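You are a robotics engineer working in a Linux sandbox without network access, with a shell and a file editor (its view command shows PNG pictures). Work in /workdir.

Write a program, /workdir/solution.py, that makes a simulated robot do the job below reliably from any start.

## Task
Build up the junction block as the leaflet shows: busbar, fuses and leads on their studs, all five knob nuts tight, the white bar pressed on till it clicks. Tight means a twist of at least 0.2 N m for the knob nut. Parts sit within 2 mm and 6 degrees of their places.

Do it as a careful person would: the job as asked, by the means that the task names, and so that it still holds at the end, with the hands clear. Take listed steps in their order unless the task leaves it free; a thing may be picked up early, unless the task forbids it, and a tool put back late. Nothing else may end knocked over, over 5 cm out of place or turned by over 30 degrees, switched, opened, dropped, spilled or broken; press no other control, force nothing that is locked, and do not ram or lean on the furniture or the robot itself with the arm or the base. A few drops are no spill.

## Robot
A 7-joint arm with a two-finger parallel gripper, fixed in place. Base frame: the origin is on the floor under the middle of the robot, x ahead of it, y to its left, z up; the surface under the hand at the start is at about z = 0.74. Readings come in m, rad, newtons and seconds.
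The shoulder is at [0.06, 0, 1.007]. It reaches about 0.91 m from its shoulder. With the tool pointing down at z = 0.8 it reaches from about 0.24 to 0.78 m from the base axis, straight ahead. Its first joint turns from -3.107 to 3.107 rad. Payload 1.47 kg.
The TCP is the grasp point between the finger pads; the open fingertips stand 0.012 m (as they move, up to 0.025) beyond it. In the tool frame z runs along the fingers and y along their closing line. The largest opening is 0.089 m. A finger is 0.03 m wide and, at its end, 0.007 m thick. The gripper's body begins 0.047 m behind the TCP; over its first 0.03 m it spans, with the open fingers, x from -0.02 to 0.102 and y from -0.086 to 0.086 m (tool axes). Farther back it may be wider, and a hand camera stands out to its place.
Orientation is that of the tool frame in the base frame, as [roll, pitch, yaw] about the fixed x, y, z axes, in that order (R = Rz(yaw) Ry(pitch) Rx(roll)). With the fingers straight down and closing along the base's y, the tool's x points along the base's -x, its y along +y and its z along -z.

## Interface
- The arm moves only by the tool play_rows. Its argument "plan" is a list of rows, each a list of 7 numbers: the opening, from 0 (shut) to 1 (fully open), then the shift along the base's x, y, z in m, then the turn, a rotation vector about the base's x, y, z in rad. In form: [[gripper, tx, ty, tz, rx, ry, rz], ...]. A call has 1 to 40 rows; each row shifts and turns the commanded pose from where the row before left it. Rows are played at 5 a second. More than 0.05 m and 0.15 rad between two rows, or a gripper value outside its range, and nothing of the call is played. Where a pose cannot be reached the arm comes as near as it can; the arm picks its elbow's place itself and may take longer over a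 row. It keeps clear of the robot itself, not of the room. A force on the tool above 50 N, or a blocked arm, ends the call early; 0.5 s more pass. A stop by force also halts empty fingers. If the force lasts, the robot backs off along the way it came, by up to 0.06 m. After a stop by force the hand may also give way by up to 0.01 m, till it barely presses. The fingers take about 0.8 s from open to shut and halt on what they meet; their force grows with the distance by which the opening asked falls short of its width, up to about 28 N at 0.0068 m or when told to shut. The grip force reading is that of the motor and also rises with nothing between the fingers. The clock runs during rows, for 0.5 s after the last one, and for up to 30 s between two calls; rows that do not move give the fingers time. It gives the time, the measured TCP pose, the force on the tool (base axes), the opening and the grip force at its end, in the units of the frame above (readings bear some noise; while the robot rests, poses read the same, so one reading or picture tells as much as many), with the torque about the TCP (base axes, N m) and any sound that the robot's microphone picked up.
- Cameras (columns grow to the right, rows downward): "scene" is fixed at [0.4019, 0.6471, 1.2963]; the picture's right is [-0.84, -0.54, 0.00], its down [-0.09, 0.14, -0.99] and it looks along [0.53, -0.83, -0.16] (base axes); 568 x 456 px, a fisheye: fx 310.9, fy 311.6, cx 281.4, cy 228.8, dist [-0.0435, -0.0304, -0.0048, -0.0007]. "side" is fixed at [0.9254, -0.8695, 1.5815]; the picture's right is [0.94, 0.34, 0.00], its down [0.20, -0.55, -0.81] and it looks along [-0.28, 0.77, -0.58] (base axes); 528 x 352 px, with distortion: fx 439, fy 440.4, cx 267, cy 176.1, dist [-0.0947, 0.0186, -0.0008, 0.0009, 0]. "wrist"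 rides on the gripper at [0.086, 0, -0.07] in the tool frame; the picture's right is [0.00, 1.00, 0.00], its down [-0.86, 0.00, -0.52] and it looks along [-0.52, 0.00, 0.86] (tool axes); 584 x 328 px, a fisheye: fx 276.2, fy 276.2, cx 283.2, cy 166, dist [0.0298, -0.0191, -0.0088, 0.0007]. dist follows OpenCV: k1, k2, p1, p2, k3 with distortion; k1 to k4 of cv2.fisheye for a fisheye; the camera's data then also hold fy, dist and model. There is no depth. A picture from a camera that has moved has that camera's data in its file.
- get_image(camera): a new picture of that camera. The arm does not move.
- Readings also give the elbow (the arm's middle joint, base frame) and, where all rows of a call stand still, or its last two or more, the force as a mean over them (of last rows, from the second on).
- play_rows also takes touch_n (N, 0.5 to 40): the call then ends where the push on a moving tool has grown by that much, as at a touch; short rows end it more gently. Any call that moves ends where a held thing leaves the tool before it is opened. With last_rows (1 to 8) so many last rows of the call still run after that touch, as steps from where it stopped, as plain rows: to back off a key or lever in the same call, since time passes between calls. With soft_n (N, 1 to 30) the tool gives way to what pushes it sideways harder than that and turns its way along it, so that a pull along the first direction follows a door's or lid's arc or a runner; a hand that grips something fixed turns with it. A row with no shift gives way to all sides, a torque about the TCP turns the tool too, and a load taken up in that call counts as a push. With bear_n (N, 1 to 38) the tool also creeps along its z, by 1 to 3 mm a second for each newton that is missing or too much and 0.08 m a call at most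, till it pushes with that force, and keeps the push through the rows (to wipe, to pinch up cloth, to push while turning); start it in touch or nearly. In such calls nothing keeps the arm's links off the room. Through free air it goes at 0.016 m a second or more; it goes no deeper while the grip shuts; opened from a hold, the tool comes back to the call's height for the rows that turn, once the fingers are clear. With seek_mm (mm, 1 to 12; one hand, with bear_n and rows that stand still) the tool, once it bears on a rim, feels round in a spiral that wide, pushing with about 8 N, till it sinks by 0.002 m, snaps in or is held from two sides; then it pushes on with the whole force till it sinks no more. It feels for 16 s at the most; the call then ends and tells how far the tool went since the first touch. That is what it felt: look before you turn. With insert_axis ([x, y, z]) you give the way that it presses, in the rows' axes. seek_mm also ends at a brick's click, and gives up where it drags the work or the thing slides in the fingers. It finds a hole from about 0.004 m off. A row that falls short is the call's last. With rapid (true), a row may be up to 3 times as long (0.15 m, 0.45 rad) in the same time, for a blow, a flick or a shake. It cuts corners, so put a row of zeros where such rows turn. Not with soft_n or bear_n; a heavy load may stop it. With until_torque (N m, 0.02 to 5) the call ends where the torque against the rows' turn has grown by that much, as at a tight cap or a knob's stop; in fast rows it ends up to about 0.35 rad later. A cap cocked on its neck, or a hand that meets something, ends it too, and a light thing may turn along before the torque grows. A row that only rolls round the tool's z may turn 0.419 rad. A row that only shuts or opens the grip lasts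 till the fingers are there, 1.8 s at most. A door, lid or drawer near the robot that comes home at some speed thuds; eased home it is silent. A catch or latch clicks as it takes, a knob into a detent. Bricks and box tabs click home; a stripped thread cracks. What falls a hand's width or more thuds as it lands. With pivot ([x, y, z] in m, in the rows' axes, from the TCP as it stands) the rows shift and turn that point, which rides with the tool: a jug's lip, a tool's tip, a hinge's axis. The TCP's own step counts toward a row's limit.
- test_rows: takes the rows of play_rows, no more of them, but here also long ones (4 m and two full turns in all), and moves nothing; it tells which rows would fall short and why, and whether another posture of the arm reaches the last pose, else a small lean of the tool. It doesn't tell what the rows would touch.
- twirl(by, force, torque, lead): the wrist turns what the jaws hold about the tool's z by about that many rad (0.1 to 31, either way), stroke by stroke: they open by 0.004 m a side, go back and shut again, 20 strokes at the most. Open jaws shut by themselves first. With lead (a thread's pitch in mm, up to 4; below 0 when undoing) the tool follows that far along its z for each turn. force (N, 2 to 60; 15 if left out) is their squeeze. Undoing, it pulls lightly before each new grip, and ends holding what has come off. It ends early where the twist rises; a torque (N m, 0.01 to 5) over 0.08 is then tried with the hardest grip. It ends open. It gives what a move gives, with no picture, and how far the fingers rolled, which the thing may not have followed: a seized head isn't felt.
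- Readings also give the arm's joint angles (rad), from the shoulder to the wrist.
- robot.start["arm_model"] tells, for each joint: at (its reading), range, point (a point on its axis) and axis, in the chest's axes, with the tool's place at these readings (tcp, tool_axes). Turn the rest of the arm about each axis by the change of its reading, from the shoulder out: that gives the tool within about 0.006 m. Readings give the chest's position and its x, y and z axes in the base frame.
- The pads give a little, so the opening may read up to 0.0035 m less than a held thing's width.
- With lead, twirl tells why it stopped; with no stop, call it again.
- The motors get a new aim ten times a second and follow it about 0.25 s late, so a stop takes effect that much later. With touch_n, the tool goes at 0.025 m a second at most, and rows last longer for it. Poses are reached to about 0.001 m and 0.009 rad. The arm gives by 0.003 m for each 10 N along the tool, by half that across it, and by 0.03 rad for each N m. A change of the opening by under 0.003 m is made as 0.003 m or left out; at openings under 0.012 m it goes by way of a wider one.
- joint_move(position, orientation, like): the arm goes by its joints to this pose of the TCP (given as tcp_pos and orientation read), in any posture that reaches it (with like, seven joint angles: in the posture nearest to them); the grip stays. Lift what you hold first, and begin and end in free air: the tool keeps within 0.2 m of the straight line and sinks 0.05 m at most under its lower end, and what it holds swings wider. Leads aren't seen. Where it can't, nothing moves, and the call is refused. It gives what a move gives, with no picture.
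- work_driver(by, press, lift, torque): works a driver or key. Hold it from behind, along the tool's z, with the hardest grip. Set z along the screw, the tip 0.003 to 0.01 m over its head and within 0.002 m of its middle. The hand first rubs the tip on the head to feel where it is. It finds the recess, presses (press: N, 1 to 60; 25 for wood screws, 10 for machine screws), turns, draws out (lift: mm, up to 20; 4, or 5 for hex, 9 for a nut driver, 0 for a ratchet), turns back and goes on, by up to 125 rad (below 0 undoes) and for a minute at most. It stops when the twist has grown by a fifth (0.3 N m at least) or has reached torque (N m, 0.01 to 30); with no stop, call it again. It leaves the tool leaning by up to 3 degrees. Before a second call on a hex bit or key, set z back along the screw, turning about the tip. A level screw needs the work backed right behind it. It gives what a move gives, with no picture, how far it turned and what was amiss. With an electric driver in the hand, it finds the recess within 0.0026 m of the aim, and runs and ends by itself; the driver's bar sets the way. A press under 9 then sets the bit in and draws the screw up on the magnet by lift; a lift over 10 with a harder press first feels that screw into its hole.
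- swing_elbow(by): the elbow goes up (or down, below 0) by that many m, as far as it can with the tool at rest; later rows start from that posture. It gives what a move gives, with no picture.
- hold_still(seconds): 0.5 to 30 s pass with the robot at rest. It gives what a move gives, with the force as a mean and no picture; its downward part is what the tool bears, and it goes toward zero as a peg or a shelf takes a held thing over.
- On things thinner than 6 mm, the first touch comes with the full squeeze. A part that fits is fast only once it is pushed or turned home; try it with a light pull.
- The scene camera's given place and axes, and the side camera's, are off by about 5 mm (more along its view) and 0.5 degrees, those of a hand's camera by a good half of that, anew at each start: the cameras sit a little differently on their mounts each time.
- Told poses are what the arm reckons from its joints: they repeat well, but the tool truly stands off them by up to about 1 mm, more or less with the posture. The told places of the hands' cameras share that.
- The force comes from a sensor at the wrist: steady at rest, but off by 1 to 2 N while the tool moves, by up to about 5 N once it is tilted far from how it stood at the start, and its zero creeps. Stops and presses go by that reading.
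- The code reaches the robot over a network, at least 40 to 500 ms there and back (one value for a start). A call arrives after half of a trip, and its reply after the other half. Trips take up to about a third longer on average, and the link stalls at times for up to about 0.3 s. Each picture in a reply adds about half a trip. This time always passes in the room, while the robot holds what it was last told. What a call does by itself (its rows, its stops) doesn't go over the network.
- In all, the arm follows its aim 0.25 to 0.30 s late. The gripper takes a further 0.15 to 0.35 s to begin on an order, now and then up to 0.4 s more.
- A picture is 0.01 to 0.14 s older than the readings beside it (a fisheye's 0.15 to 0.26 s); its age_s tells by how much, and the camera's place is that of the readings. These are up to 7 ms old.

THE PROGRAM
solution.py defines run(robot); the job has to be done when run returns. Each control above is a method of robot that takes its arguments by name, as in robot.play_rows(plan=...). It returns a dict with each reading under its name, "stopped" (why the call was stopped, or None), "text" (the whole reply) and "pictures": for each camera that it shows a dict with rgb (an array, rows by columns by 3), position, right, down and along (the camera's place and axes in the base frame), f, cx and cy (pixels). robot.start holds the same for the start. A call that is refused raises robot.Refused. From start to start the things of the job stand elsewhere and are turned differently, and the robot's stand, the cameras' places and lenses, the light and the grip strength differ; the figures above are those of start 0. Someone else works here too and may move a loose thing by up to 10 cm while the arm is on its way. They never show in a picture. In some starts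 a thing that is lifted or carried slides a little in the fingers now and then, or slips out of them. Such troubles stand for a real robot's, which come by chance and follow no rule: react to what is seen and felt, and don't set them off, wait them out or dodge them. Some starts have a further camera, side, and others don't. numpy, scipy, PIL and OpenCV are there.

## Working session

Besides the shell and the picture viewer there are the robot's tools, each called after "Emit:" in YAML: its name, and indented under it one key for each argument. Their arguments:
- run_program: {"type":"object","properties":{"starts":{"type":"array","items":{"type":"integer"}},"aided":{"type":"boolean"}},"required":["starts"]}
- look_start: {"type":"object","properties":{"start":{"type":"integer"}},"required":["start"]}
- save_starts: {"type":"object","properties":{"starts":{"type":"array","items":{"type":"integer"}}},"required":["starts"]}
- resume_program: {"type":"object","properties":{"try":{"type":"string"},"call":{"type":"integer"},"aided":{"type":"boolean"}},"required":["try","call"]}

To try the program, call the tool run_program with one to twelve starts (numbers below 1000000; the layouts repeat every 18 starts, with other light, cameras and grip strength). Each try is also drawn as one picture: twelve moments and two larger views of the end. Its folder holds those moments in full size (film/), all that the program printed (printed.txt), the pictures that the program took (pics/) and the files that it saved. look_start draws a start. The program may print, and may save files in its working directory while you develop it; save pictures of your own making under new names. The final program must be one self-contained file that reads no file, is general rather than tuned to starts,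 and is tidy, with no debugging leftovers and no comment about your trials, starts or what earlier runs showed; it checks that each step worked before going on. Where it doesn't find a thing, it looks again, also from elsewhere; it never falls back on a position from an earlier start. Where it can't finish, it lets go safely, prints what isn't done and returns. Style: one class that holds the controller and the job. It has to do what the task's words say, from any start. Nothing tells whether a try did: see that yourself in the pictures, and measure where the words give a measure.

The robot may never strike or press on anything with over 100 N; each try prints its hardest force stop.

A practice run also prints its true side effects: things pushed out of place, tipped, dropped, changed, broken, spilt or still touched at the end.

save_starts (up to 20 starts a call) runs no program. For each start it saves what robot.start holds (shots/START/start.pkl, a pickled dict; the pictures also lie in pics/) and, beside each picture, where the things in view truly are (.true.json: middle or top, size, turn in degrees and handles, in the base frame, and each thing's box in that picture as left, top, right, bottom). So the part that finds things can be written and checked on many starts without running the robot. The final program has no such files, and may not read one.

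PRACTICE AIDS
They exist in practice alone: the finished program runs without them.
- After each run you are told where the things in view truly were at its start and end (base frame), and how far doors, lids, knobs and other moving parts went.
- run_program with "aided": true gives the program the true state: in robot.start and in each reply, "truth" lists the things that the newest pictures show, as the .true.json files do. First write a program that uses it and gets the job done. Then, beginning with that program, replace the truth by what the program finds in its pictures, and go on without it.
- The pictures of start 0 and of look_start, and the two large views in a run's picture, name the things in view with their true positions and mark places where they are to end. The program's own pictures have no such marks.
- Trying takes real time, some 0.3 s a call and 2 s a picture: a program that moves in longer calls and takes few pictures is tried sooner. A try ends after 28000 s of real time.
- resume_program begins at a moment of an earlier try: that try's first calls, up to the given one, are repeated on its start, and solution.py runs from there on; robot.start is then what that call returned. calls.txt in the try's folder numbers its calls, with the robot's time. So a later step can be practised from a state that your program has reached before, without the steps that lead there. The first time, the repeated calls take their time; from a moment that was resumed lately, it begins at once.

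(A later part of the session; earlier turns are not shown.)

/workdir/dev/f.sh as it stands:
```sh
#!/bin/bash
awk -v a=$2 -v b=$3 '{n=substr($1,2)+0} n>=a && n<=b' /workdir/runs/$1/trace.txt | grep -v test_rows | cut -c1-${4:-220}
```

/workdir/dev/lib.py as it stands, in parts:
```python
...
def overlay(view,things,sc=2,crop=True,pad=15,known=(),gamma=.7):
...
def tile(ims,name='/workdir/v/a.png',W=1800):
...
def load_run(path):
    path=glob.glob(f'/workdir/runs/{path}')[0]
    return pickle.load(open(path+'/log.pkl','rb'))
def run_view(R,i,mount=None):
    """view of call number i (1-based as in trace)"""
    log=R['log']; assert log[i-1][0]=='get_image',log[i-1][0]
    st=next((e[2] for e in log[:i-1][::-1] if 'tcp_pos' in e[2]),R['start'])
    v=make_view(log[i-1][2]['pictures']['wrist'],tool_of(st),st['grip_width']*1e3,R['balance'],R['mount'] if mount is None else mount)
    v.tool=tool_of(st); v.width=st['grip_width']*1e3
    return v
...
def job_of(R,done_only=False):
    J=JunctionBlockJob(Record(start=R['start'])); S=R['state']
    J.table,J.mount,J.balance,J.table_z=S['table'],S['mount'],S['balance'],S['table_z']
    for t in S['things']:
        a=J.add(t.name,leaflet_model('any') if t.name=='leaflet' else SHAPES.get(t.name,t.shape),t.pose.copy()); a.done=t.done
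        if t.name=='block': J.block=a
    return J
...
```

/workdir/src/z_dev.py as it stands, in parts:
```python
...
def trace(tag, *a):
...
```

Emit:
run_program:
  starts: [164,165,166,167,168,169,170,171,172,173,174,175]

```text
start 164: the program ran to its end; ended at 1354 s after 613 calls; force stops 0; side effects: none; picture: runs/061_start164/film.png
truly, at the start (base frame, m): copper busbar middle [0.405, -0.523, 0.759], turned -141.0 degrees; yellow strip fuse middle [0.192, -0.591, 0.747], turned -2.0 degrees; blue strip fuse middle [0.49, -0.06, 0.747], turned -33.0 degrees; red battery lead middle [0.841, 0.111, 0.746], turned -16.0 degrees; yellow battery lead middle [0.705, -0.037, 0.746], turned -178.0 degrees; blue battery lead middle [0.647, -0.319, 0.746], turned -48.0 degrees; knob nut middle [0.48, -0.376, 0.754], turned 12.0 degrees; knob nut middle [0.298, -0.289, 0.754], turned 38.0 degrees; knob nut middle [0.197, -0.377, 0.754], turned 106.0 degrees; knob nut middle [0.324, -0.138, 0.754], turned 140.0 degrees; knob nut middle [0.428, -0.413, 0.762], turned -85.0 degrees; white clamp bar middle [0.861, -0.165, 0.747], turned 164.0 degrees; green strip fuse middle [0.226, -0.339, 0.747], turned -135.0 degrees; nut board middle [0.388, -0.502, 0.749], turned -141.0 degrees
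truly, at the end (base frame, m): copper busbar middle [0.563, -0.279, 0.781], turned 45.0 degrees; yellow strip fuse middle [0.584, -0.223, 0.787], turned 45.0 degrees; blue strip fuse middle [0.506, -0.301, 0.787], turned 45.0 degrees; red battery lead middle [0.499, -0.217, 0.789], turned -135.0 degrees; yellow battery lead middle [0.521, -0.161, 0.791], turned -135.0 degrees; blue battery lead middle [0.443, -0.237, 0.791], turned -135.0 degrees; knob nut middle [0.601, -0.241, 0.798], turned 91.0 degrees; knob nut middle [0.524, -0.318, 0.798], turned 91.0 degrees; knob nut middle [0.488, -0.283, 0.801], turned -123.0 degrees; knob nut middle [0.565, -0.205, 0.801], turned 162.0 degrees; knob nut middle [0.562, -0.28, 0.8], turned 100.0 degrees; white clamp bar middle [0.467, -0.184, 0.806], turned 45.0 degrees; green strip fuse middle [0.226, -0.339, 0.747], turned -135.0 degrees; nut board middle [0.388, -0.502, 0.749], turned -141.0 degrees; leaflet middle [0.734, -0.445, 0.873], turned -131.0 degrees
The junction block is built up.

start 165: the program ran to its end; ended at 1159 s after 617 calls; force stops 0; side effects: none; picture: runs/061_start165/film.png
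truly, at the start (base frame, m): copper busbar middle [0.345, -0.664, 0.759], turned -162.0 degrees; yellow strip fuse middle [0.322, -0.462, 0.747], turned 144.0 degrees; blue strip fuse middle [0.377, -0.402, 0.747], turned -166.0 degrees; red battery lead middle [0.566, -0.173, 0.746], turned -89.0 degrees; yellow battery lead middle [0.704, -0.25, 0.746], turned -47.0 degrees; blue battery lead middle [0.716, -0.074, 0.746], turned -55.0 degrees; knob nut middle [0.428, -0.261, 0.754], turned -175.0 degrees; knob nut middle [0.4, -0.344, 0.754], turned -133.0 degrees; knob nut middle [0.13, -0.577, 0.754], turned 25.0 degrees; knob nut middle [0.408, -0.482, 0.754], turned 106.0 degrees; knob nut middle [0.658, -0.5, 0.754], turned 56.0 degrees; white clamp bar middle [0.778, -0.351, 0.747], turned -127.0 degrees; green strip fuse middle [0.262, -0.516, 0.747], turned -135.0 degrees; nut board middle [0.337, -0.639, 0.749], turned -162.0 degrees
truly, at the end (base frame, m): copper busbar middle [0.598, -0.456, 0.781], turned -135.0 degrees; yellow strip fuse middle [0.618, -0.4, 0.787], turned 45.0 degrees; blue strip fuse middle [0.542, -0.477, 0.787], turned -135.0 degrees; red battery lead middle [0.535, -0.394, 0.789], turned -135.0 degrees; yellow battery lead middle [0.557, -0.337, 0.791], turned -135.0 degrees; blue battery lead middle [0.479, -0.415, 0.791], turned -135.0 degrees; knob nut middle [0.559, -0.495, 0.798], turned -155.0 degrees; knob nut middle [0.598, -0.456, 0.8], turned 24.0 degrees; knob nut middle [0.523, -0.459, 0.801], turned -110.0 degrees; knob nut middle [0.637, -0.417, 0.798], turned -163.0 degrees; knob nut middle [0.601, -0.382, 0.801], turned -83.0 degrees; white clamp bar middle [0.502, -0.361, 0.806], turned 45.0 degrees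; green strip fuse middle [0.262, -0.516, 0.747], turned -135.0 degrees; nut board middle [0.337, -0.639, 0.749], turned -162.0 degrees; leaflet middle [0.812, -0.563, 0.873], turned -129.0 degrees
The junction block is built up.

start 166: the program ran to its end; ended at 1430 s after 653 calls; force stops 0; side effects: none; picture: runs/061_start166/film.png
truly, at the start (base frame, m): copper busbar middle [0.367, -0.551, 0.759], turned -135.0 degrees; yellow strip fuse middle [0.236, -0.355, 0.747], turned 112.0 degrees; blue strip fuse middle [0.319, -0.28, 0.747], turned 53.0 degrees; red battery lead middle [0.608, -0.158, 0.746], turned -129.0 degrees; yellow battery lead middle [0.718, -0.119, 0.746], turned 66.0 degrees; blue battery lead middle [0.765, 0.022, 0.746], turned -111.0 degrees; knob nut middle [0.65, -0.467, 0.754], turned -134.0 degrees; knob nut middle [0.547, -0.503, 0.754], turned -158.0 degrees; knob nut middle [0.274, -0.67, 0.754], turned -169.0 degrees; knob nut middle [0.318, -0.372, 0.754], turned -141.0 degrees; knob nut middle [0.48, -0.519, 0.754], turned -79.0 degrees; white clamp bar middle [0.815, -0.258, 0.747], turned -130.0 degrees; green strip fuse middle [0.262, -0.445, 0.747], turned -135.0 degrees; nut board middle [0.348, -0.532, 0.749], turned -135.0 degrees
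truly, at the end (base frame, m): copper busbar middle [0.597, -0.386, 0.781], turned 45.0 degrees; yellow strip fuse middle [0.619, -0.329, 0.787], turned -135.0 degrees; blue strip fuse middle [0.54, -0.406, 0.787], turned 45.0 degrees; red battery lead middle [0.536, -0.323, 0.789], turned -135.0 degrees; yellow battery lead middle [0.557, -0.267, 0.791], turned -135.0 degrees; blue battery lead middle [0.479, -0.344, 0.791], turned -135.0 degrees; knob nut middle [0.523, -0.389, 0.801], turned -178.0 degrees; knob nut middle [0.637, -0.347, 0.798], turned -122.0 degrees; knob nut middle [0.601, -0.311, 0.801], turned 62.0 degrees; knob nut middle [0.559, -0.425, 0.798], turned 53.0 degrees; knob nut middle [0.598, -0.386, 0.8], turned 1.0 degrees; white clamp bar middle [0.502, -0.29, 0.806], turned -135.0 degrees; green strip fuse middle [0.262, -0.445, 0.747], turned -135.0 degrees; nut board middle [0.348, -0.532, 0.749], turned -135.0 degrees; leaflet middle [0.73, -0.561, 0.873], turned -141.0 degrees
The junction block is built up.

start 167: the program ran to its end; ended at 1327 s after 675 calls; force stops 0; side effects: none; picture: runs/061_start167/film.png
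truly, at the start (base frame, m): copper busbar middle [0.723, -0.162, 0.759], turned -71.0 degrees; yellow strip fuse middle [0.591, -0.25, 0.747], turned 176.0 degrees; blue strip fuse middle [0.487, -0.041, 0.747], turned -145.0 degrees; red battery lead middle [0.664, 0.405, 0.746], turned -97.0 degrees; yellow battery lead middle [0.525, 0.272, 0.746], turned 127.0 degrees; blue battery lead middle [0.559, 0.594, 0.746], turned 71.0 degrees; knob nut middle [0.712, 0.002, 0.754], turned 75.0 degrees; knob nut middle [0.587, -0.182, 0.753], turned 110.0 degrees; knob nut middle [0.717, -0.03, 0.754], turned 173.0 degrees; knob nut middle [0.489, 0.175, 0.754], turned -5.0 degrees; knob nut middle [0.595, -0.321, 0.754], turned 12.0 degrees; white clamp bar middle [0.728, 0.545, 0.747], turned 52.0 degrees
truly, at the end (base frame, m): copper busbar middle [0.745, 0.149, 0.781], turned 91.0 degrees; yellow strip fuse middle [0.721, 0.205, 0.787], turned -90.0 degrees; blue strip fuse middle [0.72, 0.094, 0.787], turned -90.0 degrees; red battery lead middle [0.657, 0.15, 0.789], turned -90.0 degrees; yellow battery lead middle [0.631, 0.205, 0.791], turned -90.0 degrees; blue battery lead middle [0.632, 0.095, 0.791], turned -90.0 degrees; knob nut middle [0.695, 0.205, 0.801], turned -18.0 degrees; knob nut middle [0.745, 0.095, 0.798], turned -28.0 degrees; knob nut middle [0.745, 0.205, 0.798], turned -120.0 degrees; knob nut middle [0.745, 0.15, 0.8], turned 28.0 degrees; knob nut middle [0.695, 0.095, 0.801], turned 124.0 degrees; white clamp bar middle [0.61, 0.15, 0.806], turned -90.0 degrees; green strip fuse middle [0.55, -0.13, 0.747], turned -90.0 degrees; leaflet middle [0.953, 0.155, 0.873], turned -101.0 degrees; nut board middle [0.698, -0.171,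 0.749], turned -71.0 degrees
The junction block is built up.

start 168: the program ran to its end; ended at 1234 s after 556 calls; force stops 0; side effects: none; picture: runs/061_start168/film.png
truly, at the start (base frame, m): copper busbar middle [0.546, -0.252, 0.759], turned -96.0 degrees; yellow strip fuse middle [0.354, -0.177, 0.747], turned 79.0 degrees; blue strip fuse middle [0.461, -0.51, 0.747], turned 42.0 degrees; red battery lead middle [0.498, 0.44, 0.746], turned 98.0 degrees; yellow battery lead middle [0.406, 0.155, 0.746], turned 154.0 degrees; blue battery lead middle [0.463, 0.335, 0.746], turned 84.0 degrees; knob nut middle [0.629, -0.16, 0.754], turned -132.0 degrees; knob nut middle [0.653, -0.064, 0.754], turned 130.0 degrees; knob nut middle [0.306, -0.362, 0.754], turned -172.0 degrees; knob nut middle [0.653, -0.26, 0.754], turned 81.0 degrees; knob nut middle [0.368, -0.088, 0.754], turned -73.0 degrees; white clamp bar middle [0.654, 0.169, 0.747], turned 85.0 degrees; nut board middle [0.52, -0.249, 0.749], turned -96.0 degrees; green strip fuse middle [0.4, -0.28, 0.747], turned -90.0 degrees; leaflet middle [0.804, -0.018, 0.873], turned -85.0 degrees
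truly, at the end (base frame, m): copper busbar middle [0.596, 0.0, 0.781], turned 90.0 degrees; yellow strip fuse middle [0.571, 0.055, 0.787], turned 90.0 degrees; blue strip fuse middle [0.571, -0.055, 0.787], turned 90.0 degrees; red battery lead middle [0.507, 0.0, 0.789], turned -90.0 degrees; yellow battery lead middle [0.482, 0.055, 0.791], turned -90.0 degrees; blue battery lead middle [0.481, -0.055, 0.791], turned -90.0 degrees; knob nut middle [0.595, 0.0, 0.8], turned -72.0 degrees; knob nut middle [0.595, 0.055, 0.798], turned 45.0 degrees; knob nut middle [0.545, -0.055, 0.801], turned 59.0 degrees; knob nut middle [0.545, 0.055, 0.801], turned 149.0 degrees; knob nut middle [0.595, -0.055, 0.798], turned 1.0 degrees; white clamp bar middle [0.46, 0.0, 0.806], turned -90.0 degrees; nut board middle [0.52, -0.249, 0.749], turned -96.0 degrees; green strip fuse middle [0.4, -0.28, 0.747], turned -90.0 degrees; leaflet middle [0.804, -0.018, 0.873], turned -85.0 degrees
nut: a move ended early (stopped in row 4: the held thing left the tool; the commanded pose is now the measured one)
The junction block is built up.

start 169: the program ran to its end; ended at 1240 s after 591 calls; force stops 0; side effects: none; picture: runs/061_start169/film.png
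truly, at the start (base frame, m): copper busbar middle [0.367, -0.48, 0.759], turned -135.0 degrees; yellow strip fuse middle [0.253, -0.621, 0.747], turned -51.0 degrees; blue strip fuse middle [0.528, -0.463, 0.747], turned 6.0 degrees; red battery lead middle [0.852, 0.013, 0.746], turned -155.0 degrees; yellow battery lead middle [0.463, -0.068, 0.746], turned 123.0 degrees; blue battery lead middle [0.796, -0.24, 0.746], turned -60.0 degrees; knob nut middle [0.175, -0.421, 0.754], turned -44.0 degrees; knob nut middle [0.284, -0.304, 0.754], turned 166.0 degrees; knob nut middle [0.235, -0.571, 0.754], turned -98.0 degrees; knob nut middle [0.371, -0.248, 0.754], turned -73.0 degrees; knob nut middle [0.431, -0.351, 0.754], turned 15.0 degrees; white clamp bar middle [0.654, -0.094, 0.747], turned 148.0 degrees; green strip fuse middle [0.262, -0.375, 0.747], turned -135.0 degrees; nut board middle [0.348, -0.461, 0.749], turned -135.0 degrees
truly, at the end (base frame, m): copper busbar middle [0.598, -0.315, 0.781], turned 45.0 degrees; yellow strip fuse middle [0.619, -0.257, 0.787], turned 45.0 degrees; blue strip fuse middle [0.542, -0.336, 0.787], turned 45.0 degrees; red battery lead middle [0.535, -0.252, 0.789], turned -135.0 degrees; yellow battery lead middle [0.557, -0.195, 0.791], turned -135.0 degrees; blue battery lead middle [0.478, -0.273, 0.791], turned -135.0 degrees; knob nut middle [0.601, -0.24, 0.801], turned 69.0 degrees; knob nut middle [0.559, -0.354, 0.798], turned -82.0 degrees; knob nut middle [0.523, -0.318, 0.801], turned -169.0 degrees; knob nut middle [0.598, -0.315, 0.8], turned 3.0 degrees; knob nut middle [0.637, -0.276, 0.798], turned 118.0 degrees; white clamp bar middle [0.502, -0.219, 0.806], turned -135.0 degrees; green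 strip fuse middle [0.262, -0.375, 0.747], turned -135.0 degrees; nut board middle [0.348, -0.461, 0.749], turned -135.0 degrees; leaflet middle [0.831, -0.432, 0.873], turned -137.0 degrees
The junction block is built up.

start 170: the program ran to its end; ended at 1365 s after 669 calls; force stops 0; side effects: none; picture: runs/061_start170/film.png
truly, at the start (base frame, m): copper busbar middle [0.405, -0.444, 0.759], turned -141.0 degrees; yellow strip fuse middle [0.261, -0.586, 0.747], turned -35.0 degrees; blue strip fuse middle [0.497, -0.522, 0.747], turned 146.0 degrees; red battery lead middle [0.78, 0.139, 0.746], turned 74.0 degrees; yellow battery lead middle [0.616, 0.026, 0.746], turned -174.0 degrees; blue battery lead middle [0.727, -0.083, 0.746], turned 65.0 degrees; knob nut middle [0.682, -0.185, 0.762], turned -106.0 degrees; knob nut middle [0.229, -0.422, 0.754], turned 165.0 degrees; knob nut middle [0.506, -0.09, 0.754], turned 93.0 degrees; knob nut middle [0.473, -0.346, 0.757], turned 12.0 degrees; knob nut middle [0.695, -0.343, 0.754], turned -119.0 degrees; white clamp bar middle [0.785, -0.219, 0.747], turned -117.0 degrees; green strip fuse middle [0.297, -0.339, 0.747], turned -135.0 degrees; nut board middle [0.388, -0.423, 0.749], turned -141.0 degrees
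truly, at the end (base frame, m): copper busbar middle [0.633, -0.279, 0.781], turned -135.0 degrees; yellow strip fuse middle [0.654, -0.222, 0.787], turned 45.0 degrees; blue strip fuse middle [0.576, -0.301, 0.787], turned -135.0 degrees; red battery lead middle [0.571, -0.218, 0.789], turned -135.0 degrees; yellow battery lead middle [0.591, -0.16, 0.791], turned -135.0 degrees; blue battery lead middle [0.514, -0.238, 0.791], turned -135.0 degrees; knob nut middle [0.672, -0.241, 0.798], turned 35.0 degrees; knob nut middle [0.636, -0.205, 0.801], turned -66.0 degrees; knob nut middle [0.633, -0.28, 0.8], turned -166.0 degrees; knob nut middle [0.558, -0.283, 0.801], turned -94.0 degrees; knob nut middle [0.594, -0.318, 0.798], turned -14.0 degrees; white clamp bar middle [0.537, -0.184, 0.806], turned 45.0 degrees; nut board middle [0.388, -0.423, 0.749], turned -141.0 degrees; green strip fuse middle [0.297, -0.339, 0.747], turned -135.0 degrees; leaflet middle [0.77, -0.464, 0.873], turned -138.0 degrees
The junction block is built up.

start 171: the program ran to its end; ended at 1224 s after 603 calls; force stops 0; side effects: none; picture: runs/061_start171/film.png
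truly, at the start (base frame, m): copper busbar middle [0.359, -0.475, 0.759], turned -125.0 degrees; yellow strip fuse middle [0.42, -0.126, 0.747], turned -32.0 degrees; blue strip fuse middle [0.451, -0.532, 0.747], turned 92.0 degrees; red battery lead middle [0.675, -0.058, 0.746], turned -166.0 degrees; yellow battery lead middle [0.485, -0.139, 0.746], turned -52.0 degrees; blue battery lead middle [0.771, 0.076, 0.746], turned 14.0 degrees; knob nut middle [0.23, -0.416, 0.754], turned 98.0 degrees; knob nut middle [0.511, -0.442, 0.754], turned 136.0 degrees; knob nut middle [0.149, -0.376, 0.754], turned -86.0 degrees; knob nut middle [0.386, -0.27, 0.754], turned 94.0 degrees; knob nut middle [0.562, -0.422, 0.754], turned 150.0 degrees; white clamp bar middle [0.754, -0.153, 0.747], turned -140.0 degrees
truly, at the end (base frame, m): copper busbar middle [0.598, -0.314, 0.781], turned 45.0 degrees; yellow strip fuse middle [0.619, -0.258, 0.787], turned -135.0 degrees; blue strip fuse middle [0.541, -0.336, 0.787], turned -135.0 degrees; red battery lead middle [0.536, -0.252, 0.789], turned -135.0 degrees; yellow battery lead middle [0.557, -0.195, 0.791], turned -135.0 degrees; blue battery lead middle [0.479, -0.273, 0.791], turned -135.0 degrees; knob nut middle [0.601, -0.24, 0.801], turned 48.0 degrees; knob nut middle [0.598, -0.315, 0.8], turned -138.0 degrees; knob nut middle [0.523, -0.318, 0.801], turned -165.0 degrees; knob nut middle [0.559, -0.354, 0.798], turned 130.0 degrees; knob nut middle [0.637, -0.276, 0.798], turned -180.0 degrees; white clamp bar middle [0.502, -0.219, 0.806], turned -135.0 degrees; green strip fuse middle [0.262, -0.375, 0.747], turned -135.0 degrees; nut board middle [0.338, -0.46, 0.749], turned -125.0 degrees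; leaflet middle [0.745, -0.476, 0.873], turned -128.0 degrees
The junction block is built up.

start 172: the program ran to its end; ended at 1204 s after 621 calls; force stops 0; side effects: none; picture: runs/061_start172/film.png
truly, at the start (base frame, m): copper busbar middle [0.423, -0.516, 0.759], turned -130.0 degrees; yellow strip fuse middle [0.152, -0.486, 0.747], turned 129.0 degrees; blue strip fuse middle [0.353, -0.232, 0.747], turned 49.0 degrees; red battery lead middle [0.537, -0.046, 0.746], turned -24.0 degrees; yellow battery lead middle [0.841, 0.058, 0.746], turned 44.0 degrees; blue battery lead middle [0.756, -0.052, 0.746], turned 48.0 degrees; knob nut middle [0.401, -0.347, 0.754], turned -157.0 degrees; knob nut middle [0.213, -0.411, 0.754], turned 58.0 degrees; knob nut middle [0.171, -0.553, 0.754], turned 43.0 degrees; knob nut middle [0.405, -0.472, 0.762], turned 154.0 degrees; knob nut middle [0.338, -0.361, 0.754], turned -107.0 degrees; white clamp bar middle [0.885, -0.158, 0.747], turned -106.0 degrees; green strip fuse middle [0.262, -0.375, 0.747], turned -135.0 degrees; nut board middle [0.402, -0.499, 0.749], turned -130.0 degrees
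truly, at the end (base frame, m): copper busbar middle [0.598, -0.314, 0.781], turned 45.0 degrees; yellow strip fuse middle [0.619, -0.258, 0.787], turned -135.0 degrees; blue strip fuse middle [0.541, -0.336, 0.787], turned 45.0 degrees; red battery lead middle [0.536, -0.252, 0.789], turned -135.0 degrees; yellow battery lead middle [0.557, -0.195, 0.791], turned -135.0 degrees; blue battery lead middle [0.479, -0.273, 0.791], turned -135.0 degrees; knob nut middle [0.637, -0.276, 0.798], turned -56.0 degrees; knob nut middle [0.601, -0.24, 0.801], turned -171.0 degrees; knob nut middle [0.523, -0.318, 0.801], turned 128.0 degrees; knob nut middle [0.598, -0.315, 0.8], turned -57.0 degrees; knob nut middle [0.559, -0.354, 0.798], turned -51.0 degrees; white clamp bar middle [0.502, -0.219, 0.806], turned 45.0 degrees; green strip fuse middle [0.262, -0.375, 0.747], turned -135.0 degrees; nut board middle [0.402, -0.499, 0.749], turned -130.0 degrees; leaflet middle [0.79, -0.492, 0.873], turned -134.0 degrees
nut: it is no longer where it was
The junction block is built up.

start 173: the program ran to its end; ended at 1388 s after 654 calls; force stops 0; side effects: none; picture: runs/061_start173/film.png
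truly, at the start (base frame, m): copper busbar middle [0.384, -0.44, 0.759], turned -133.0 degrees; yellow strip fuse middle [0.208, -0.398, 0.747], turned 26.0 degrees; blue strip fuse middle [0.364, -0.189, 0.747], turned -16.0 degrees; red battery lead middle [0.608, -0.013, 0.746], turned -135.0 degrees; yellow battery lead middle [0.739, 0.022, 0.746], turned 46.0 degrees; blue battery lead middle [0.903, -0.113, 0.746], turned -87.0 degrees; knob nut middle [0.64, -0.373, 0.754], turned 160.0 degrees; knob nut middle [0.501, -0.411, 0.754], turned -108.0 degrees; knob nut middle [0.395, -0.521, 0.754], turned -84.0 degrees; knob nut middle [0.216, -0.527, 0.754], turned -6.0 degrees; knob nut middle [0.444, -0.136, 0.754], turned -57.0 degrees; white clamp bar middle [0.91, 0.083, 0.747], turned 126.0 degrees; green strip fuse middle [0.297, -0.339, 0.747], turned -135.0 degrees; nut board middle [0.365, -0.422, 0.749], turned -133.0 degrees
truly, at the end (base frame, m): copper busbar middle [0.633, -0.28, 0.781], turned 45.0 degrees; yellow strip fuse middle [0.654, -0.223, 0.787], turned 45.0 degrees; blue strip fuse middle [0.576, -0.301, 0.787], turned 45.0 degrees; red battery lead middle [0.571, -0.218, 0.789], turned -135.0 degrees; yellow battery lead middle [0.592, -0.161, 0.791], turned -135.0 degrees; blue battery lead middle [0.513, -0.238, 0.791], turned -135.0 degrees; knob nut middle [0.672, -0.241, 0.798], turned -151.0 degrees; knob nut middle [0.633, -0.28, 0.8], turned -21.0 degrees; knob nut middle [0.636, -0.205, 0.801], turned 32.0 degrees; knob nut middle [0.558, -0.283, 0.801], turned 74.0 degrees; knob nut middle [0.594, -0.318, 0.798], turned 11.0 degrees; white clamp bar middle [0.537, -0.184, 0.806], turned 45.0 degrees; green strip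 fuse middle [0.297, -0.339, 0.747], turned -135.0 degrees; nut board middle [0.365, -0.422, 0.749], turned -133.0 degrees; leaflet middle [0.72, -0.501, 0.873], turned -133.0 degrees
yellow fuse: a move ended early (stopped in row 5: the held thing left the tool; the commanded pose is now the measured one)
yellow lead: a move ended early (stopped in row 11: the held thing left the tool; the commanded pose is now the measured one)
The junction block is built up.

start 174: the program ran to its end; ended at 1340 s after 591 calls; force stops 0; side effects: none; picture: runs/061_start174/film.png
truly, at the start (base frame, m): copper busbar middle [0.294, -0.52, 0.759], turned -134.0 degrees; yellow strip fuse middle [0.08, -0.636, 0.747], turned -96.0 degrees; blue strip fuse middle [0.265, -0.262, 0.747], turned -149.0 degrees; red battery lead middle [0.718, -0.102, 0.746], turned -103.0 degrees; yellow battery lead middle [0.402, -0.185, 0.746], turned -91.0 degrees; blue battery lead middle [0.632, -0.368, 0.746], turned -22.0 degrees; knob nut middle [0.262, -0.363, 0.754], turned -163.0 degrees; knob nut middle [0.471, -0.538, 0.754], turned -144.0 degrees; knob nut middle [0.325, -0.618, 0.754], turned -48.0 degrees; knob nut middle [0.429, -0.508, 0.754], turned 97.0 degrees; knob nut middle [0.211, -0.674, 0.754], turned -14.0 degrees; white clamp bar middle [0.698, -0.227, 0.747], turned -38.0 degrees; nut board middle [0.275, -0.502, 0.749], turned -134.0 degrees; green strip fuse middle [0.191, -0.445, 0.747], turned -135.0 degrees
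truly, at the end (base frame, m): copper busbar middle [0.527, -0.386, 0.781], turned -135.0 degrees; yellow strip fuse middle [0.548, -0.328, 0.787], turned 45.0 degrees; blue strip fuse middle [0.471, -0.406, 0.787], turned -135.0 degrees; red battery lead middle [0.465, -0.323, 0.789], turned -135.0 degrees; yellow battery lead middle [0.486, -0.267, 0.791], turned -135.0 degrees; blue battery lead middle [0.408, -0.344, 0.791], turned -135.0 degrees; knob nut middle [0.488, -0.424, 0.798], turned -83.0 degrees; knob nut middle [0.527, -0.386, 0.8], turned -97.0 degrees; knob nut middle [0.53, -0.311, 0.801], turned 50.0 degrees; knob nut middle [0.566, -0.347, 0.798], turned 163.0 degrees; knob nut middle [0.452, -0.389, 0.801], turned 70.0 degrees; white clamp bar middle [0.431, -0.29, 0.806], turned 45.0 degrees; nut board middle [0.275, -0.502, 0.749], turned -134.0 degrees; green strip fuse middle [0.191, -0.445, 0.747], turned -135.0 degrees; leaflet middle [0.737, -0.521, 0.873], turned -143.0 degrees
blue fuse: it is no longer where it was
yellow fuse: a move ended early (stopped in row 13: the held thing left the tool; the commanded pose is now the measured one)
The junction block is built up.

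start 175: the program ran to its end; ended at 1394 s after 611 calls; force stops 0; side effects: none; picture: runs/061_start175/film.png
truly, at the start (base frame, m): copper busbar middle [0.438, -0.409, 0.759], turned -135.0 degrees; yellow strip fuse middle [0.561, -0.329, 0.747], turned 48.0 degrees; blue strip fuse middle [0.374, -0.26, 0.747], turned -69.0 degrees; red battery lead middle [0.888, -0.032, 0.746], turned -117.0 degrees; yellow battery lead middle [0.721, -0.044, 0.746], turned 153.0 degrees; blue battery lead middle [0.692, 0.106, 0.746], turned 68.0 degrees; knob nut middle [0.645, -0.373, 0.754], turned 53.0 degrees; knob nut middle [0.336, -0.543, 0.754], turned 125.0 degrees; knob nut middle [0.498, -0.469, 0.754], turned 104.0 degrees; knob nut middle [0.364, -0.313, 0.756], turned -83.0 degrees; knob nut middle [0.423, -0.17, 0.754], turned 70.0 degrees; white clamp bar middle [0.56, -0.001, 0.747], turned 86.0 degrees
truly, at the end (base frame, m): copper busbar middle [0.668, -0.244, 0.781], turned -135.0 degrees; yellow strip fuse middle [0.689, -0.188, 0.787], turned 45.0 degrees; blue strip fuse middle [0.611, -0.265, 0.787], turned 45.0 degrees; red battery lead middle [0.606, -0.181, 0.789], turned -135.0 degrees; yellow battery lead middle [0.628, -0.125, 0.791], turned -135.0 degrees; blue battery lead middle [0.549, -0.202, 0.791], turned -135.0 degrees; knob nut middle [0.707, -0.205, 0.798], turned -56.0 degrees; knob nut middle [0.672, -0.169, 0.801], turned -118.0 degrees; knob nut middle [0.63, -0.283, 0.798], turned 174.0 degrees; knob nut middle [0.594, -0.247, 0.801], turned 166.0 degrees; knob nut middle [0.669, -0.244, 0.8], turned 140.0 degrees; white clamp bar middle [0.573, -0.148, 0.806], turned 45.0 degrees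; green strip fuse middle [0.332, -0.304, 0.747], turned -136.0 degrees; nut board middle [0.419, -0.391, 0.749], turned -135.0 degrees; leaflet middle [0.846, -0.365, 0.873], turned -135.0 degrees
The junction block is built up.
```

```bash
cd /workdir && python3 dev/summ.py '061*' | sed 's/#[0-9]* down [a-z ]*;\? \?//g' | cut -c1-520
```

```text
061_start164 cpu 104.125473407 table 740.0 mo | #86 thread blue fuse short 13.8; #112 thread yellow fuse short 13.5; #294 start ['True', 'False', '3.9', '0.0']; #303 start ['True', 'False', '3.9', '-0.1']; #363 stroke stop left 2.5; #450 unwind nut; 
061_start165 cpu 111.78575508499999 table 739 | #177 thread yellow fuse short 13.9; #253 thread red lead short 9.0; #404 stroke stop left 2.2
061_start166 cpu 126.81622282699999 table 739 | #83 thread busbar short 12.4; #110 thread blue fuse short 13.2; #137 thread yellow fuse short 13.4; #232 thread yellow lead short 11.3; 
061_start167 cpu 128.087721969 table 740.1999 | #61 thread busbar short 8.0; #88 thread blue fuse short 13.0; #255 thread red lead short 10.2; 
061_start168 cpu 91.302312896 table 739.8 mou | #86 thread blue fuse short 13.4; #112 thread yellow fuse short 13.6; #163 thread yellow lead short 11.8; #189 thread red lead short 11.6; #273 nut: a move ended early (stopped in row 4: the held thing left the too; #284 weak id nut sup 0.08 right 0.71; #405 unwind nut
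061_start169 cpu 97.597491992 table 739.6 mou | #280 twirl again; 
061_start170 cpu 184.80801872400002 table 740 | #134 thread yellow fuse short 13.5; #184 thread blue lead short 10.7; #343 stroke stop left 2.0; #407 stroke stop left 1.8; #633 stroke stop left 2.2
061_start171 cpu 95.28894021599999 table 739. | #84 thread busbar short 13.6; #110 thread blue fuse short 14.5; #183 thread blue lead short 12.7; #209 thread yellow lead short 10.2; #235 thread red lead short 11.1; #324 weak id nut sup 0.28 right 0.93; #362 twirl again; #374 weak id nut sup 0.25 right 0.92; #511 weak id nut sup 0.27 right 0.91; #569 unwind nut; #591 thread bar short 9.7
061_start172 cpu 97.266059676 table 739.8 mou | #61 thread busbar short 11.0; #112 thread yellow fuse short 13.3; #140 thread blue lead short 9.1; #188 thread yellow lead short 9.4; #214 thread red lead short 10.3; #279 stroke stop left 1.8; #348 stroke stop left 2.3; #412 stroke stop left 2.0; #427 hover nut sup 0.01 right 0.0; #427 nut: it is no longer where it was; #438 weak id nut none none; #499 stroke stop left 1.9; #563 stroke stop left 2.2; #566 seated nut sup 0.24 right 0.96; 
061_start173 cpu 143.35062155100002 table 739 | #86 thread blue fuse short 13.6; #107 yellow fuse: a move ended early (stopped in row 5: the held thing left; #200 yellow lead: a move ended early (stopped in row 11: the held thing lef; #245 wipe yellow lead; #537 stroke stop left 1.8; #599 seated nut sup 0.21 right 0.96; 
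061_start174 cpu 115.22546545499999 table 739 | #61 thread busbar short 11.5; #77 hover blue fuse sup 0.01 right 0.0; #77 blue fuse: it is no longer where it was; #88 weak id blue fuse none; #110 thread blue fuse short 12.9; #133 yellow fuse: a move ended early (stopped in row 13: the held thing lef; #166 thread yellow fuse short 12.7; #192 thread blue lead short 12.0; #484 stroke stop left 2.2; #555 stroke stop left 1.9; #558 seated nut sup 0.25 right 0.95
061_start175 cpu 111.74869616199999 table 743 | #83 thread busbar short 12.4; #358 stroke stop left 2.8; #506 weak id nut sup 0.26 right 0.84; 
```

View /workdir/runs/061_start173/film.png

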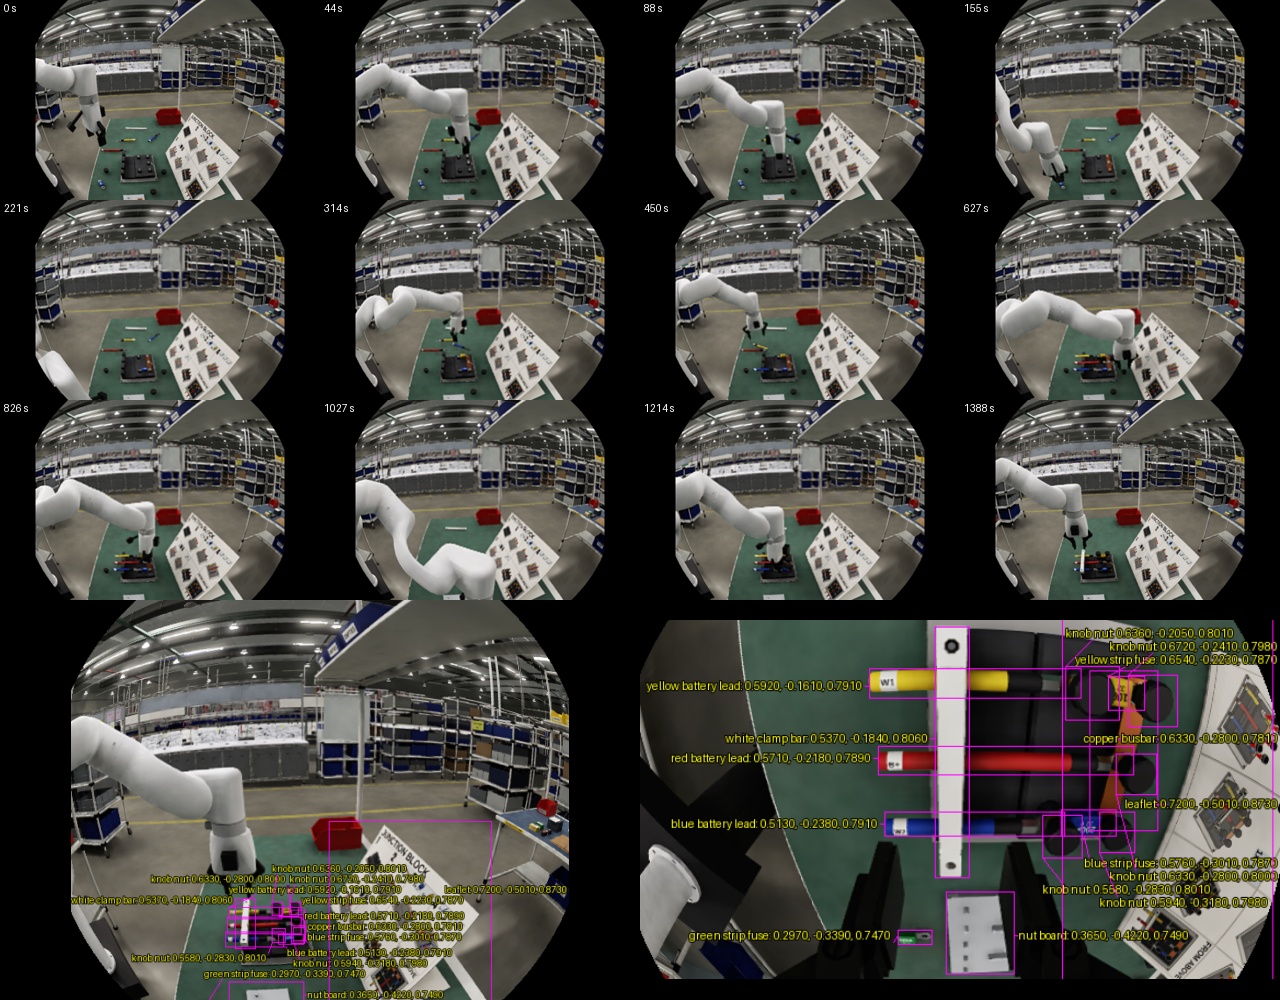

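```bash
cd /workdir; echo; tail -1 runs/061_start175/trace.txt; dev/f.sh 061_start175 0 135 200; echo; dev/f.sh 061_start164 280 335 200
```

```text
cpu 111.74869616199999 table 743.0 mount [1.2 -1.5 -2.0 | [-0.5  0.  -0.1]] block [670.4 -243.2 743.0 | [ -0.   -0.  -44.9]]
#48 t=106 identify yellow fuse at [ 562.8 -328.   749.8] yaw 139 tilt 0.0 list 0 sup 0.59 right 0.90 news 0.88 [(0, 2.49), (179, 1.76), (90, 1.59)] 
#51 t=115 hover [ 0.13 -0.05 -0.  ] sup 0.69 right 0.88 cost 1.3 state [ -0.58 600.29 772.5   -0.15   0.     0.  ] q7 -0.117
#54 t=121 gripped short 0.0 F=[ 0.2  0.2 -0. ] Tz=0.01 w=18.8 
#55 t=121 reference [-0.5 -0.1 -0.0 | [ 0.  -0.1 -0. ]] 0.62  w=18.8 
#59 t=132 down short -1.3 F=[-0.3  0.3  0.3] Tz=0.00 w=18.8 [ -1.12 419.68 771.6    0.     0.    -0.  ]
#70 t=152 identify busbar at [ 439.8 -408.9  762.5] yaw 45 tilt 0.0 list 0 sup 0.65 right 0.85 news 0.72 [(0, 2.48), (45, 2.05), (0, 1.92)] 
#73 t=164 hover [0.23 0.03 0.  ] sup 0.84 right 0.85 cost 0.1 state [ -0.82 558.11 783.     1.61   0.     0.  ] q7 -1.763
#76 t=171 gripped short 0.0 F=[0.  0.2 0.1] Tz=-0.01 w=19.9 
#77 t=171 reference [-0.3 -0.3 -0.0 | [ 0.  -0.1 -0.1]] 0.67  w=19.9 
#81 t=177 inspect [-0.0 0.2 0.0 | [ 0.   0.2 -0. ]] 0.50 [0.0 -0.1 2.9 | [0.  0.7 0. ]] 0.70 px 0.0 w=19.9 
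#83 t=181 thread short 12.4 block [0.34 0.63] sup 0.43 off [ 0.33 -0.05 12.4 ] F=[-0.9  0.5 -0.7] Tz=-0.01 w=19.9
#84 t=199 !! play_rows stopped in row 6: it sank and bears again, or is held from two sides; the commanded pose is now the measured one [] [0.6703, -0.2433, 0.8071] 0.0199
#84 t=199 thread short -0.7 block [0.34 0.63] sup 0.43 off [-0.88 -0.54 -0.7 ] F=[-0.  -0.2  1.6] Tz=-0.02 w=19.9
#87 t=203 seated busbar [-0.6 0.4 0.0 | [ 0.  -0.   0.6]] sup 0.67 right 0.87
#96 t=218 identify blue fuse at [ 375.9 -259.7  749.8] yaw 21 tilt 0.0 list 0 sup 0.46 right 0.82 news 0.79 [(0, 2.28), (179, 1.61), (90, 1.48)] 
#99 t=222 hover [-0.84 -0.06 -0.  ] sup 0.67 right 0.78 cost 0.2 state [ -0.69 408.94 772.5   -2.09   0.     0.  ] q7 2.03
#102 t=228 gripped short 0.0 F=[-0.   0.3 -0.2] Tz=0.00 w=18.8 
#103 t=228 reference [0.0 0.4 -0.0 | [-0.  -0.1 -0.1]] 0.43  w=18.8 
#107 t=236 inspect [-0.1 -0.5 -0.0 | [ 0. -0.  0.]] 0.57 [-0.0 -0.5 -0.2 | [ 0.  -0.1  0. ]] 0.59 px 0.0 w=18.8 
#109 t=240 thread short 0.9 block [-0.09 -0.24] sup 0.52 off [ 0.2  -0.29  0.9 ] F=[0.2 0.5 0.1] Tz=0.00 w=18.8
#112 t=244 seated blue fuse [-0.4 -0.1 0.0 | [ 0.  -0.   0.3]] sup 0.63 right 0.87
#121 t=262 identify yellow fuse at [ 242.1 -378.6  749.8] yaw 116 tilt 0.0 list -0 sup 0.50 right 0.90 news 0.87 [(0, 2.37), (179, 1.62), (90, 1.49)] 
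#124 t=268 hover [ 0.73 -0.59 -0.  ] sup 0.70 right 0.90 cost 0.2 state [ -1.12 420.1  772.5    0.01   0.     0.  ] q7 -0.08
#127 t=274 gripped short 0.0 F=[0.2 0.1 0.5] Tz=0.00 w=19.3 
#128 t=274 reference [-1.0 0.2 0.0 | [-0.   0.  -0.1]] 0.63  w=19.3 
#132 t=282 inspect [0.1 -0.5 0.0 | [ 0.   0.  -0.1]] 0.55 [-0.0 -0.5 0.2 | [ 0.  -0.2 -0.1]] 0.60 px 0.0 w=18.8 
#134 t=287 thread short 1.1 block [ 0.21 -0.15] sup 0.55 off [ 0.36 -0.34  1.08] F=[0.1 0.1 0.5] Tz=0.01 w=18.8
cpu 111.74869616199999 table 743.0 mount [1.2 -1.5 -2.0 | [-0.5  0.  -0.1]] block [670.4 -243.2 743.0 | [ -0.   -0.  -44.9]]

#280 t=590 hover [-0.96 -0.09  0.  ] sup 0.40 right 0.92 cost 0.0 state [ -0.84 551.98 788.5    0.53   0.     0.  ] q7 -0.545
#283 t=596 gripped short 0.0 F=[-0.2 -0.4  0.3] Tz=0.01 w=27.2 
#284 t=596 reference [-0.0 -0.1 -0.0 | [ 0. -0. -0.]] 0.33  w=27.2 
#288 t=604 inspect [-0.0 0.0 0.0 | [ 0. -0. -0.]] 0.19 [0.0 0.1 1.3 | [ 0. -0.  0.]] 0.34 px 0.0 w=27.2 
#290 t=608 thread short 7.6 block [-0.02 -0.24] sup 0.38 off [0.21 0.21 7.56] F=[-0.2 -0.5  0.3] Tz=0.02 w=26.7
#294 t=615 start True False 3.9 0.0 F=[ 0.2 -0.4 -0.6] Tz=0.00 w=26.7
#297 t=620 inspect [-0.0 -0.1 -0.0 | [-0. -0. -0.]] 0.32 [0.0 -0.2 -0.4 | [ 0. -0. -0.]] 0.39 px 0.0 w=26.7 
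#299 t=624 thread short 7.8 block [-0.19 -0.33] sup 0.38 off [0.09 0.15 7.84] F=[ 0.  -0.2  0.4] Tz=0.02 w=26.7
#303 t=631 start True False 3.9 -0.1 F=[-0.5  0.  -0.1] Tz=0.02 w=26.7
#306 t=636 inspect [-0.0 0.1 -0.0 | [-0. -0.  0.]] 0.39 [0.0 0.1 -0.1 | [-0. -0.  0.]] 0.39 px 0.0 w=26.7 
#308 t=640 thread short 9.1 block [ 0.04 -0.4 ] sup 0.41 off [-0.03 -0.42  9.15] F=[ 0.  -0.3  0.7] Tz=0.01 w=26.7
#312 t=647 start True True 0.2 -1.0 F=[-2.3  1.7  0.5] Tz=0.01 w=26.7
#317 t=659 stroke 9.3 True [ 2.08  0.01 50.  ] F=[0.7 3.9 0.4] Tz=0.04 w=26.7  []
#322 t=670 stroke 8.4 True [ 2.08  0.11 49.3 ] F=[ 4.1  2.5 -0.3] Tz=0.02 w=27.2  []
#328 t=684 stroke 7.4 True [ 1.88  0.21 48.2 ] F=[1.7 5.  0.1] Tz=0.03 w=26.7  []
#335 t=698 stroke 6.4 True [ 2.38  0.01 47.5 ] F=[1.4 4.5 2. ] Tz=0.03 w=26.7  []
```

```bash
cd /workdir && python3 - <<'EOF'
import sys; sys.path.insert(0,'/workdir/dev')
from lib import *
for run in ('061_start175','061_start174'):
    R=load_run(run); print(run)
    for i,(n,k,r) in enumerate(R['log'][:42]):
        if n=='play_rows' and i>30: print(i+1,{a:b for a,b in k.items() if a!='plan'},len(k['plan']),r['tcp_pos'],r['ft_force'],r.get('mean force'),r['grip_width'],(r['stopped'] or '')[:60])
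print([(d[-3:],open(d+'/trace.txt').read().split('table ')[-1][:5]) for d in sorted(glob.glob('/workdir/runs/0[3-6]*')) if os.path.exists(d+'/trace.txt') and 'table ' in open(d+'/trace.txt').read() and abs(float(open(d+'/trace.txt').read().split('table ')[-1].split()[0])-740)>0.7])
EOF
```

```text
061_start175
32 {} 8 [0.6276, -0.1879, 0.8906] [0.3, 0.3, 0.0] [0.25, 0.24, 0.0] 0.0888 
35 {} 23 [0.6385, -0.211, 0.8338] [-0.3, -0.1, -0.2] [0.03, 0.14, -0.1] 0.0 
36 {'touch_n': 3} 12 [0.6387, -0.2105, 0.7975] [-0.2, 0.5, 0.6] None 0.0 stopped in row 11: the force on the tool changed by as much 
37 {'bear_n': 3} 4 [0.639, -0.2107, 0.7974] [-1.8, 1.0, 3.7] [-1.42, 1.08, 3.08] 0.0 
38 {'bear_n': 1} 4 [0.639, -0.2107, 0.7975] [0.2, 0.3, 0.4] [-0.35, 0.53, 1.33] 0.0 
39 {} 5 [0.6384, -0.2113, 0.8418] [0.2, 0.2, -0.2] [0.17, 0.44, -0.08] 0.0 
41 {} 6 [0.5629, -0.3264, 0.8203] [0.0, 0.3, -0.1] [-0.11, 0.17, -0.12] 0.0888 
061_start174
32 {} 8 [0.473, -0.3517, 0.8892] [0.1, 0.3, 0.0] [0.02, 0.15, 0.04] 0.089 
35 {} 19 [0.4968, -0.3533, 0.8296] [-0.3, -0.1, 0.2] [0.05, 0.13, 0.17] 0.0 
36 {'touch_n': 3} 12 [0.4962, -0.3539, 0.7935] [-0.1, 0.5, 0.9] None 0.0 stopped in row 10: the force on the tool changed by as much 
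37 {'bear_n': 3} 4 [0.4962, -0.3538, 0.7934] [-1.1, 1.4, 3.9] [-0.86, 1.15, 3.03] 0.0 
38 {'bear_n': 1} 4 [0.4961, -0.3537, 0.7935] [0.0, 0.5, 0.6] [-0.24, 0.7, 1.59] 0.0 
39 {} 5 [0.4961, -0.3532, 0.8382] [-0.2, 0.4, 0.2] [-0.12, 0.25, 0.16] 0.0 
41 {} 9 [0.298, -0.5284, 0.8298] [-0.2, -0.2, 0.2] [-0.25, -0.24, 0.14] 0.089 
[('t55', '737.6'), ('t55', '737.6'), ('t77', '741.1'), ('100', '740.9'), ('103', '739.1'), ('112', '739.1'), ('123', '739.3'), ('129', '740.7'), ('131', '739.1'), ('145', '740.7'), ('157', '740.7'), ('171', '739.0'), ('174', '739.0'), ('175', '743.0')]
```

```bash
cd /workdir && for s in 175 174 173; do grep -E 'press|twirl|thread' runs/061_start$s/trace.txt | grep -v '!!' | cut -c1-100 | awk '{printf "%s | ", $0} END {print ""}' | sed -E 's/#[0-9]+ t=[0-9]+ //g; s/block \[[^]]*\] sup [0-9.]+ off \[[^]]*\]//g; s/F=[^|]*//g'; done; python3 - <<'EOF'
import sys; sys.path.insert(0,'/workdir/dev')
from lib import *
R=load_run('061_start175'); J=job_of(R); V=[i+1 for i,e in enumerate(R['log'][:35]) if e[0]=='get_image'][-2:]
print(R['start'].get('chest position'),R['start'].get('chest axes'))
tile([overlay(run_view(R,i),[J.block],sc=1.5,crop=False) for i in V])
EOF
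```

```text
thread short 12.4  | thread short -0.7  | thread short 0.9  | thread short 1.1  | thread short 0.6  | thread short -0.4  | thread short 0.3  | thread short 6.9  | twirl [ 0.61  1.1  42.  ] | thread short 9.5  | twirl [ 0.    1.39 43.5 ] | thread short 7.5  | twirl [ 0.79  1.28 40.4 ] | thread short 6.7  | twirl [-0.03 -0.07 42.  ] | thread short 8.1  | twirl [ 0.25  0.41 41.9 ] | thread short 1.8  | press 31  snap [-0.38 -0.43 -0.39] | 
thread short 11.5  | thread short -0.8  | thread short 12.9  | thread short -0.5  | thread short 12.7  | thread short -0.2  | thread short 12.0  | thread short 0.2  | thread short -0.1  | thread short 0.1  | thread short 8.0  | twirl [ 0.19  0.45 40.6 ] | thread short 8.5  | twirl [-0.78 -0.4  40.  ] | thread short 7.5  | twirl [-0.84 -0.15 39.8 ] | thread short 9.0  | twirl [-0.69  0.35 41.2 ] | thread short 8.8  | twirl [-1.12 -0.75 42.  ] | thread short 7.3  | press 31  snap [ 0.09 -0.27  1.3 ] | 
thread short -2.0  | thread short 13.6  | thread short -0.0  | thread short 0.4  | thread short 3.0  | thread short 1.3  | thread short -0.1  | thread short 8.0  | twirl [ 0.21  0.87 40.1 ] | thread short 8.0  | twirl [ 0.81  1.35 40.7 ] | thread short 8.1  | twirl [ 0.92  1.23 41.  ] | thread short 8.5  | twirl [-0.05  0.69 40.4 ] | thread short 8.4  | twirl [ 0.96  0.84 39.7 ] | thread short 1.3  | press 31  snap [ 0.39 -0.2   0.5 ] | 
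[-0.0002, -0.0001, 1.0069] [[1.0, 0.0002, 0.0], [-0.0002, 1.0, 0.0], [0.0, 0.0, 1.0]]
```

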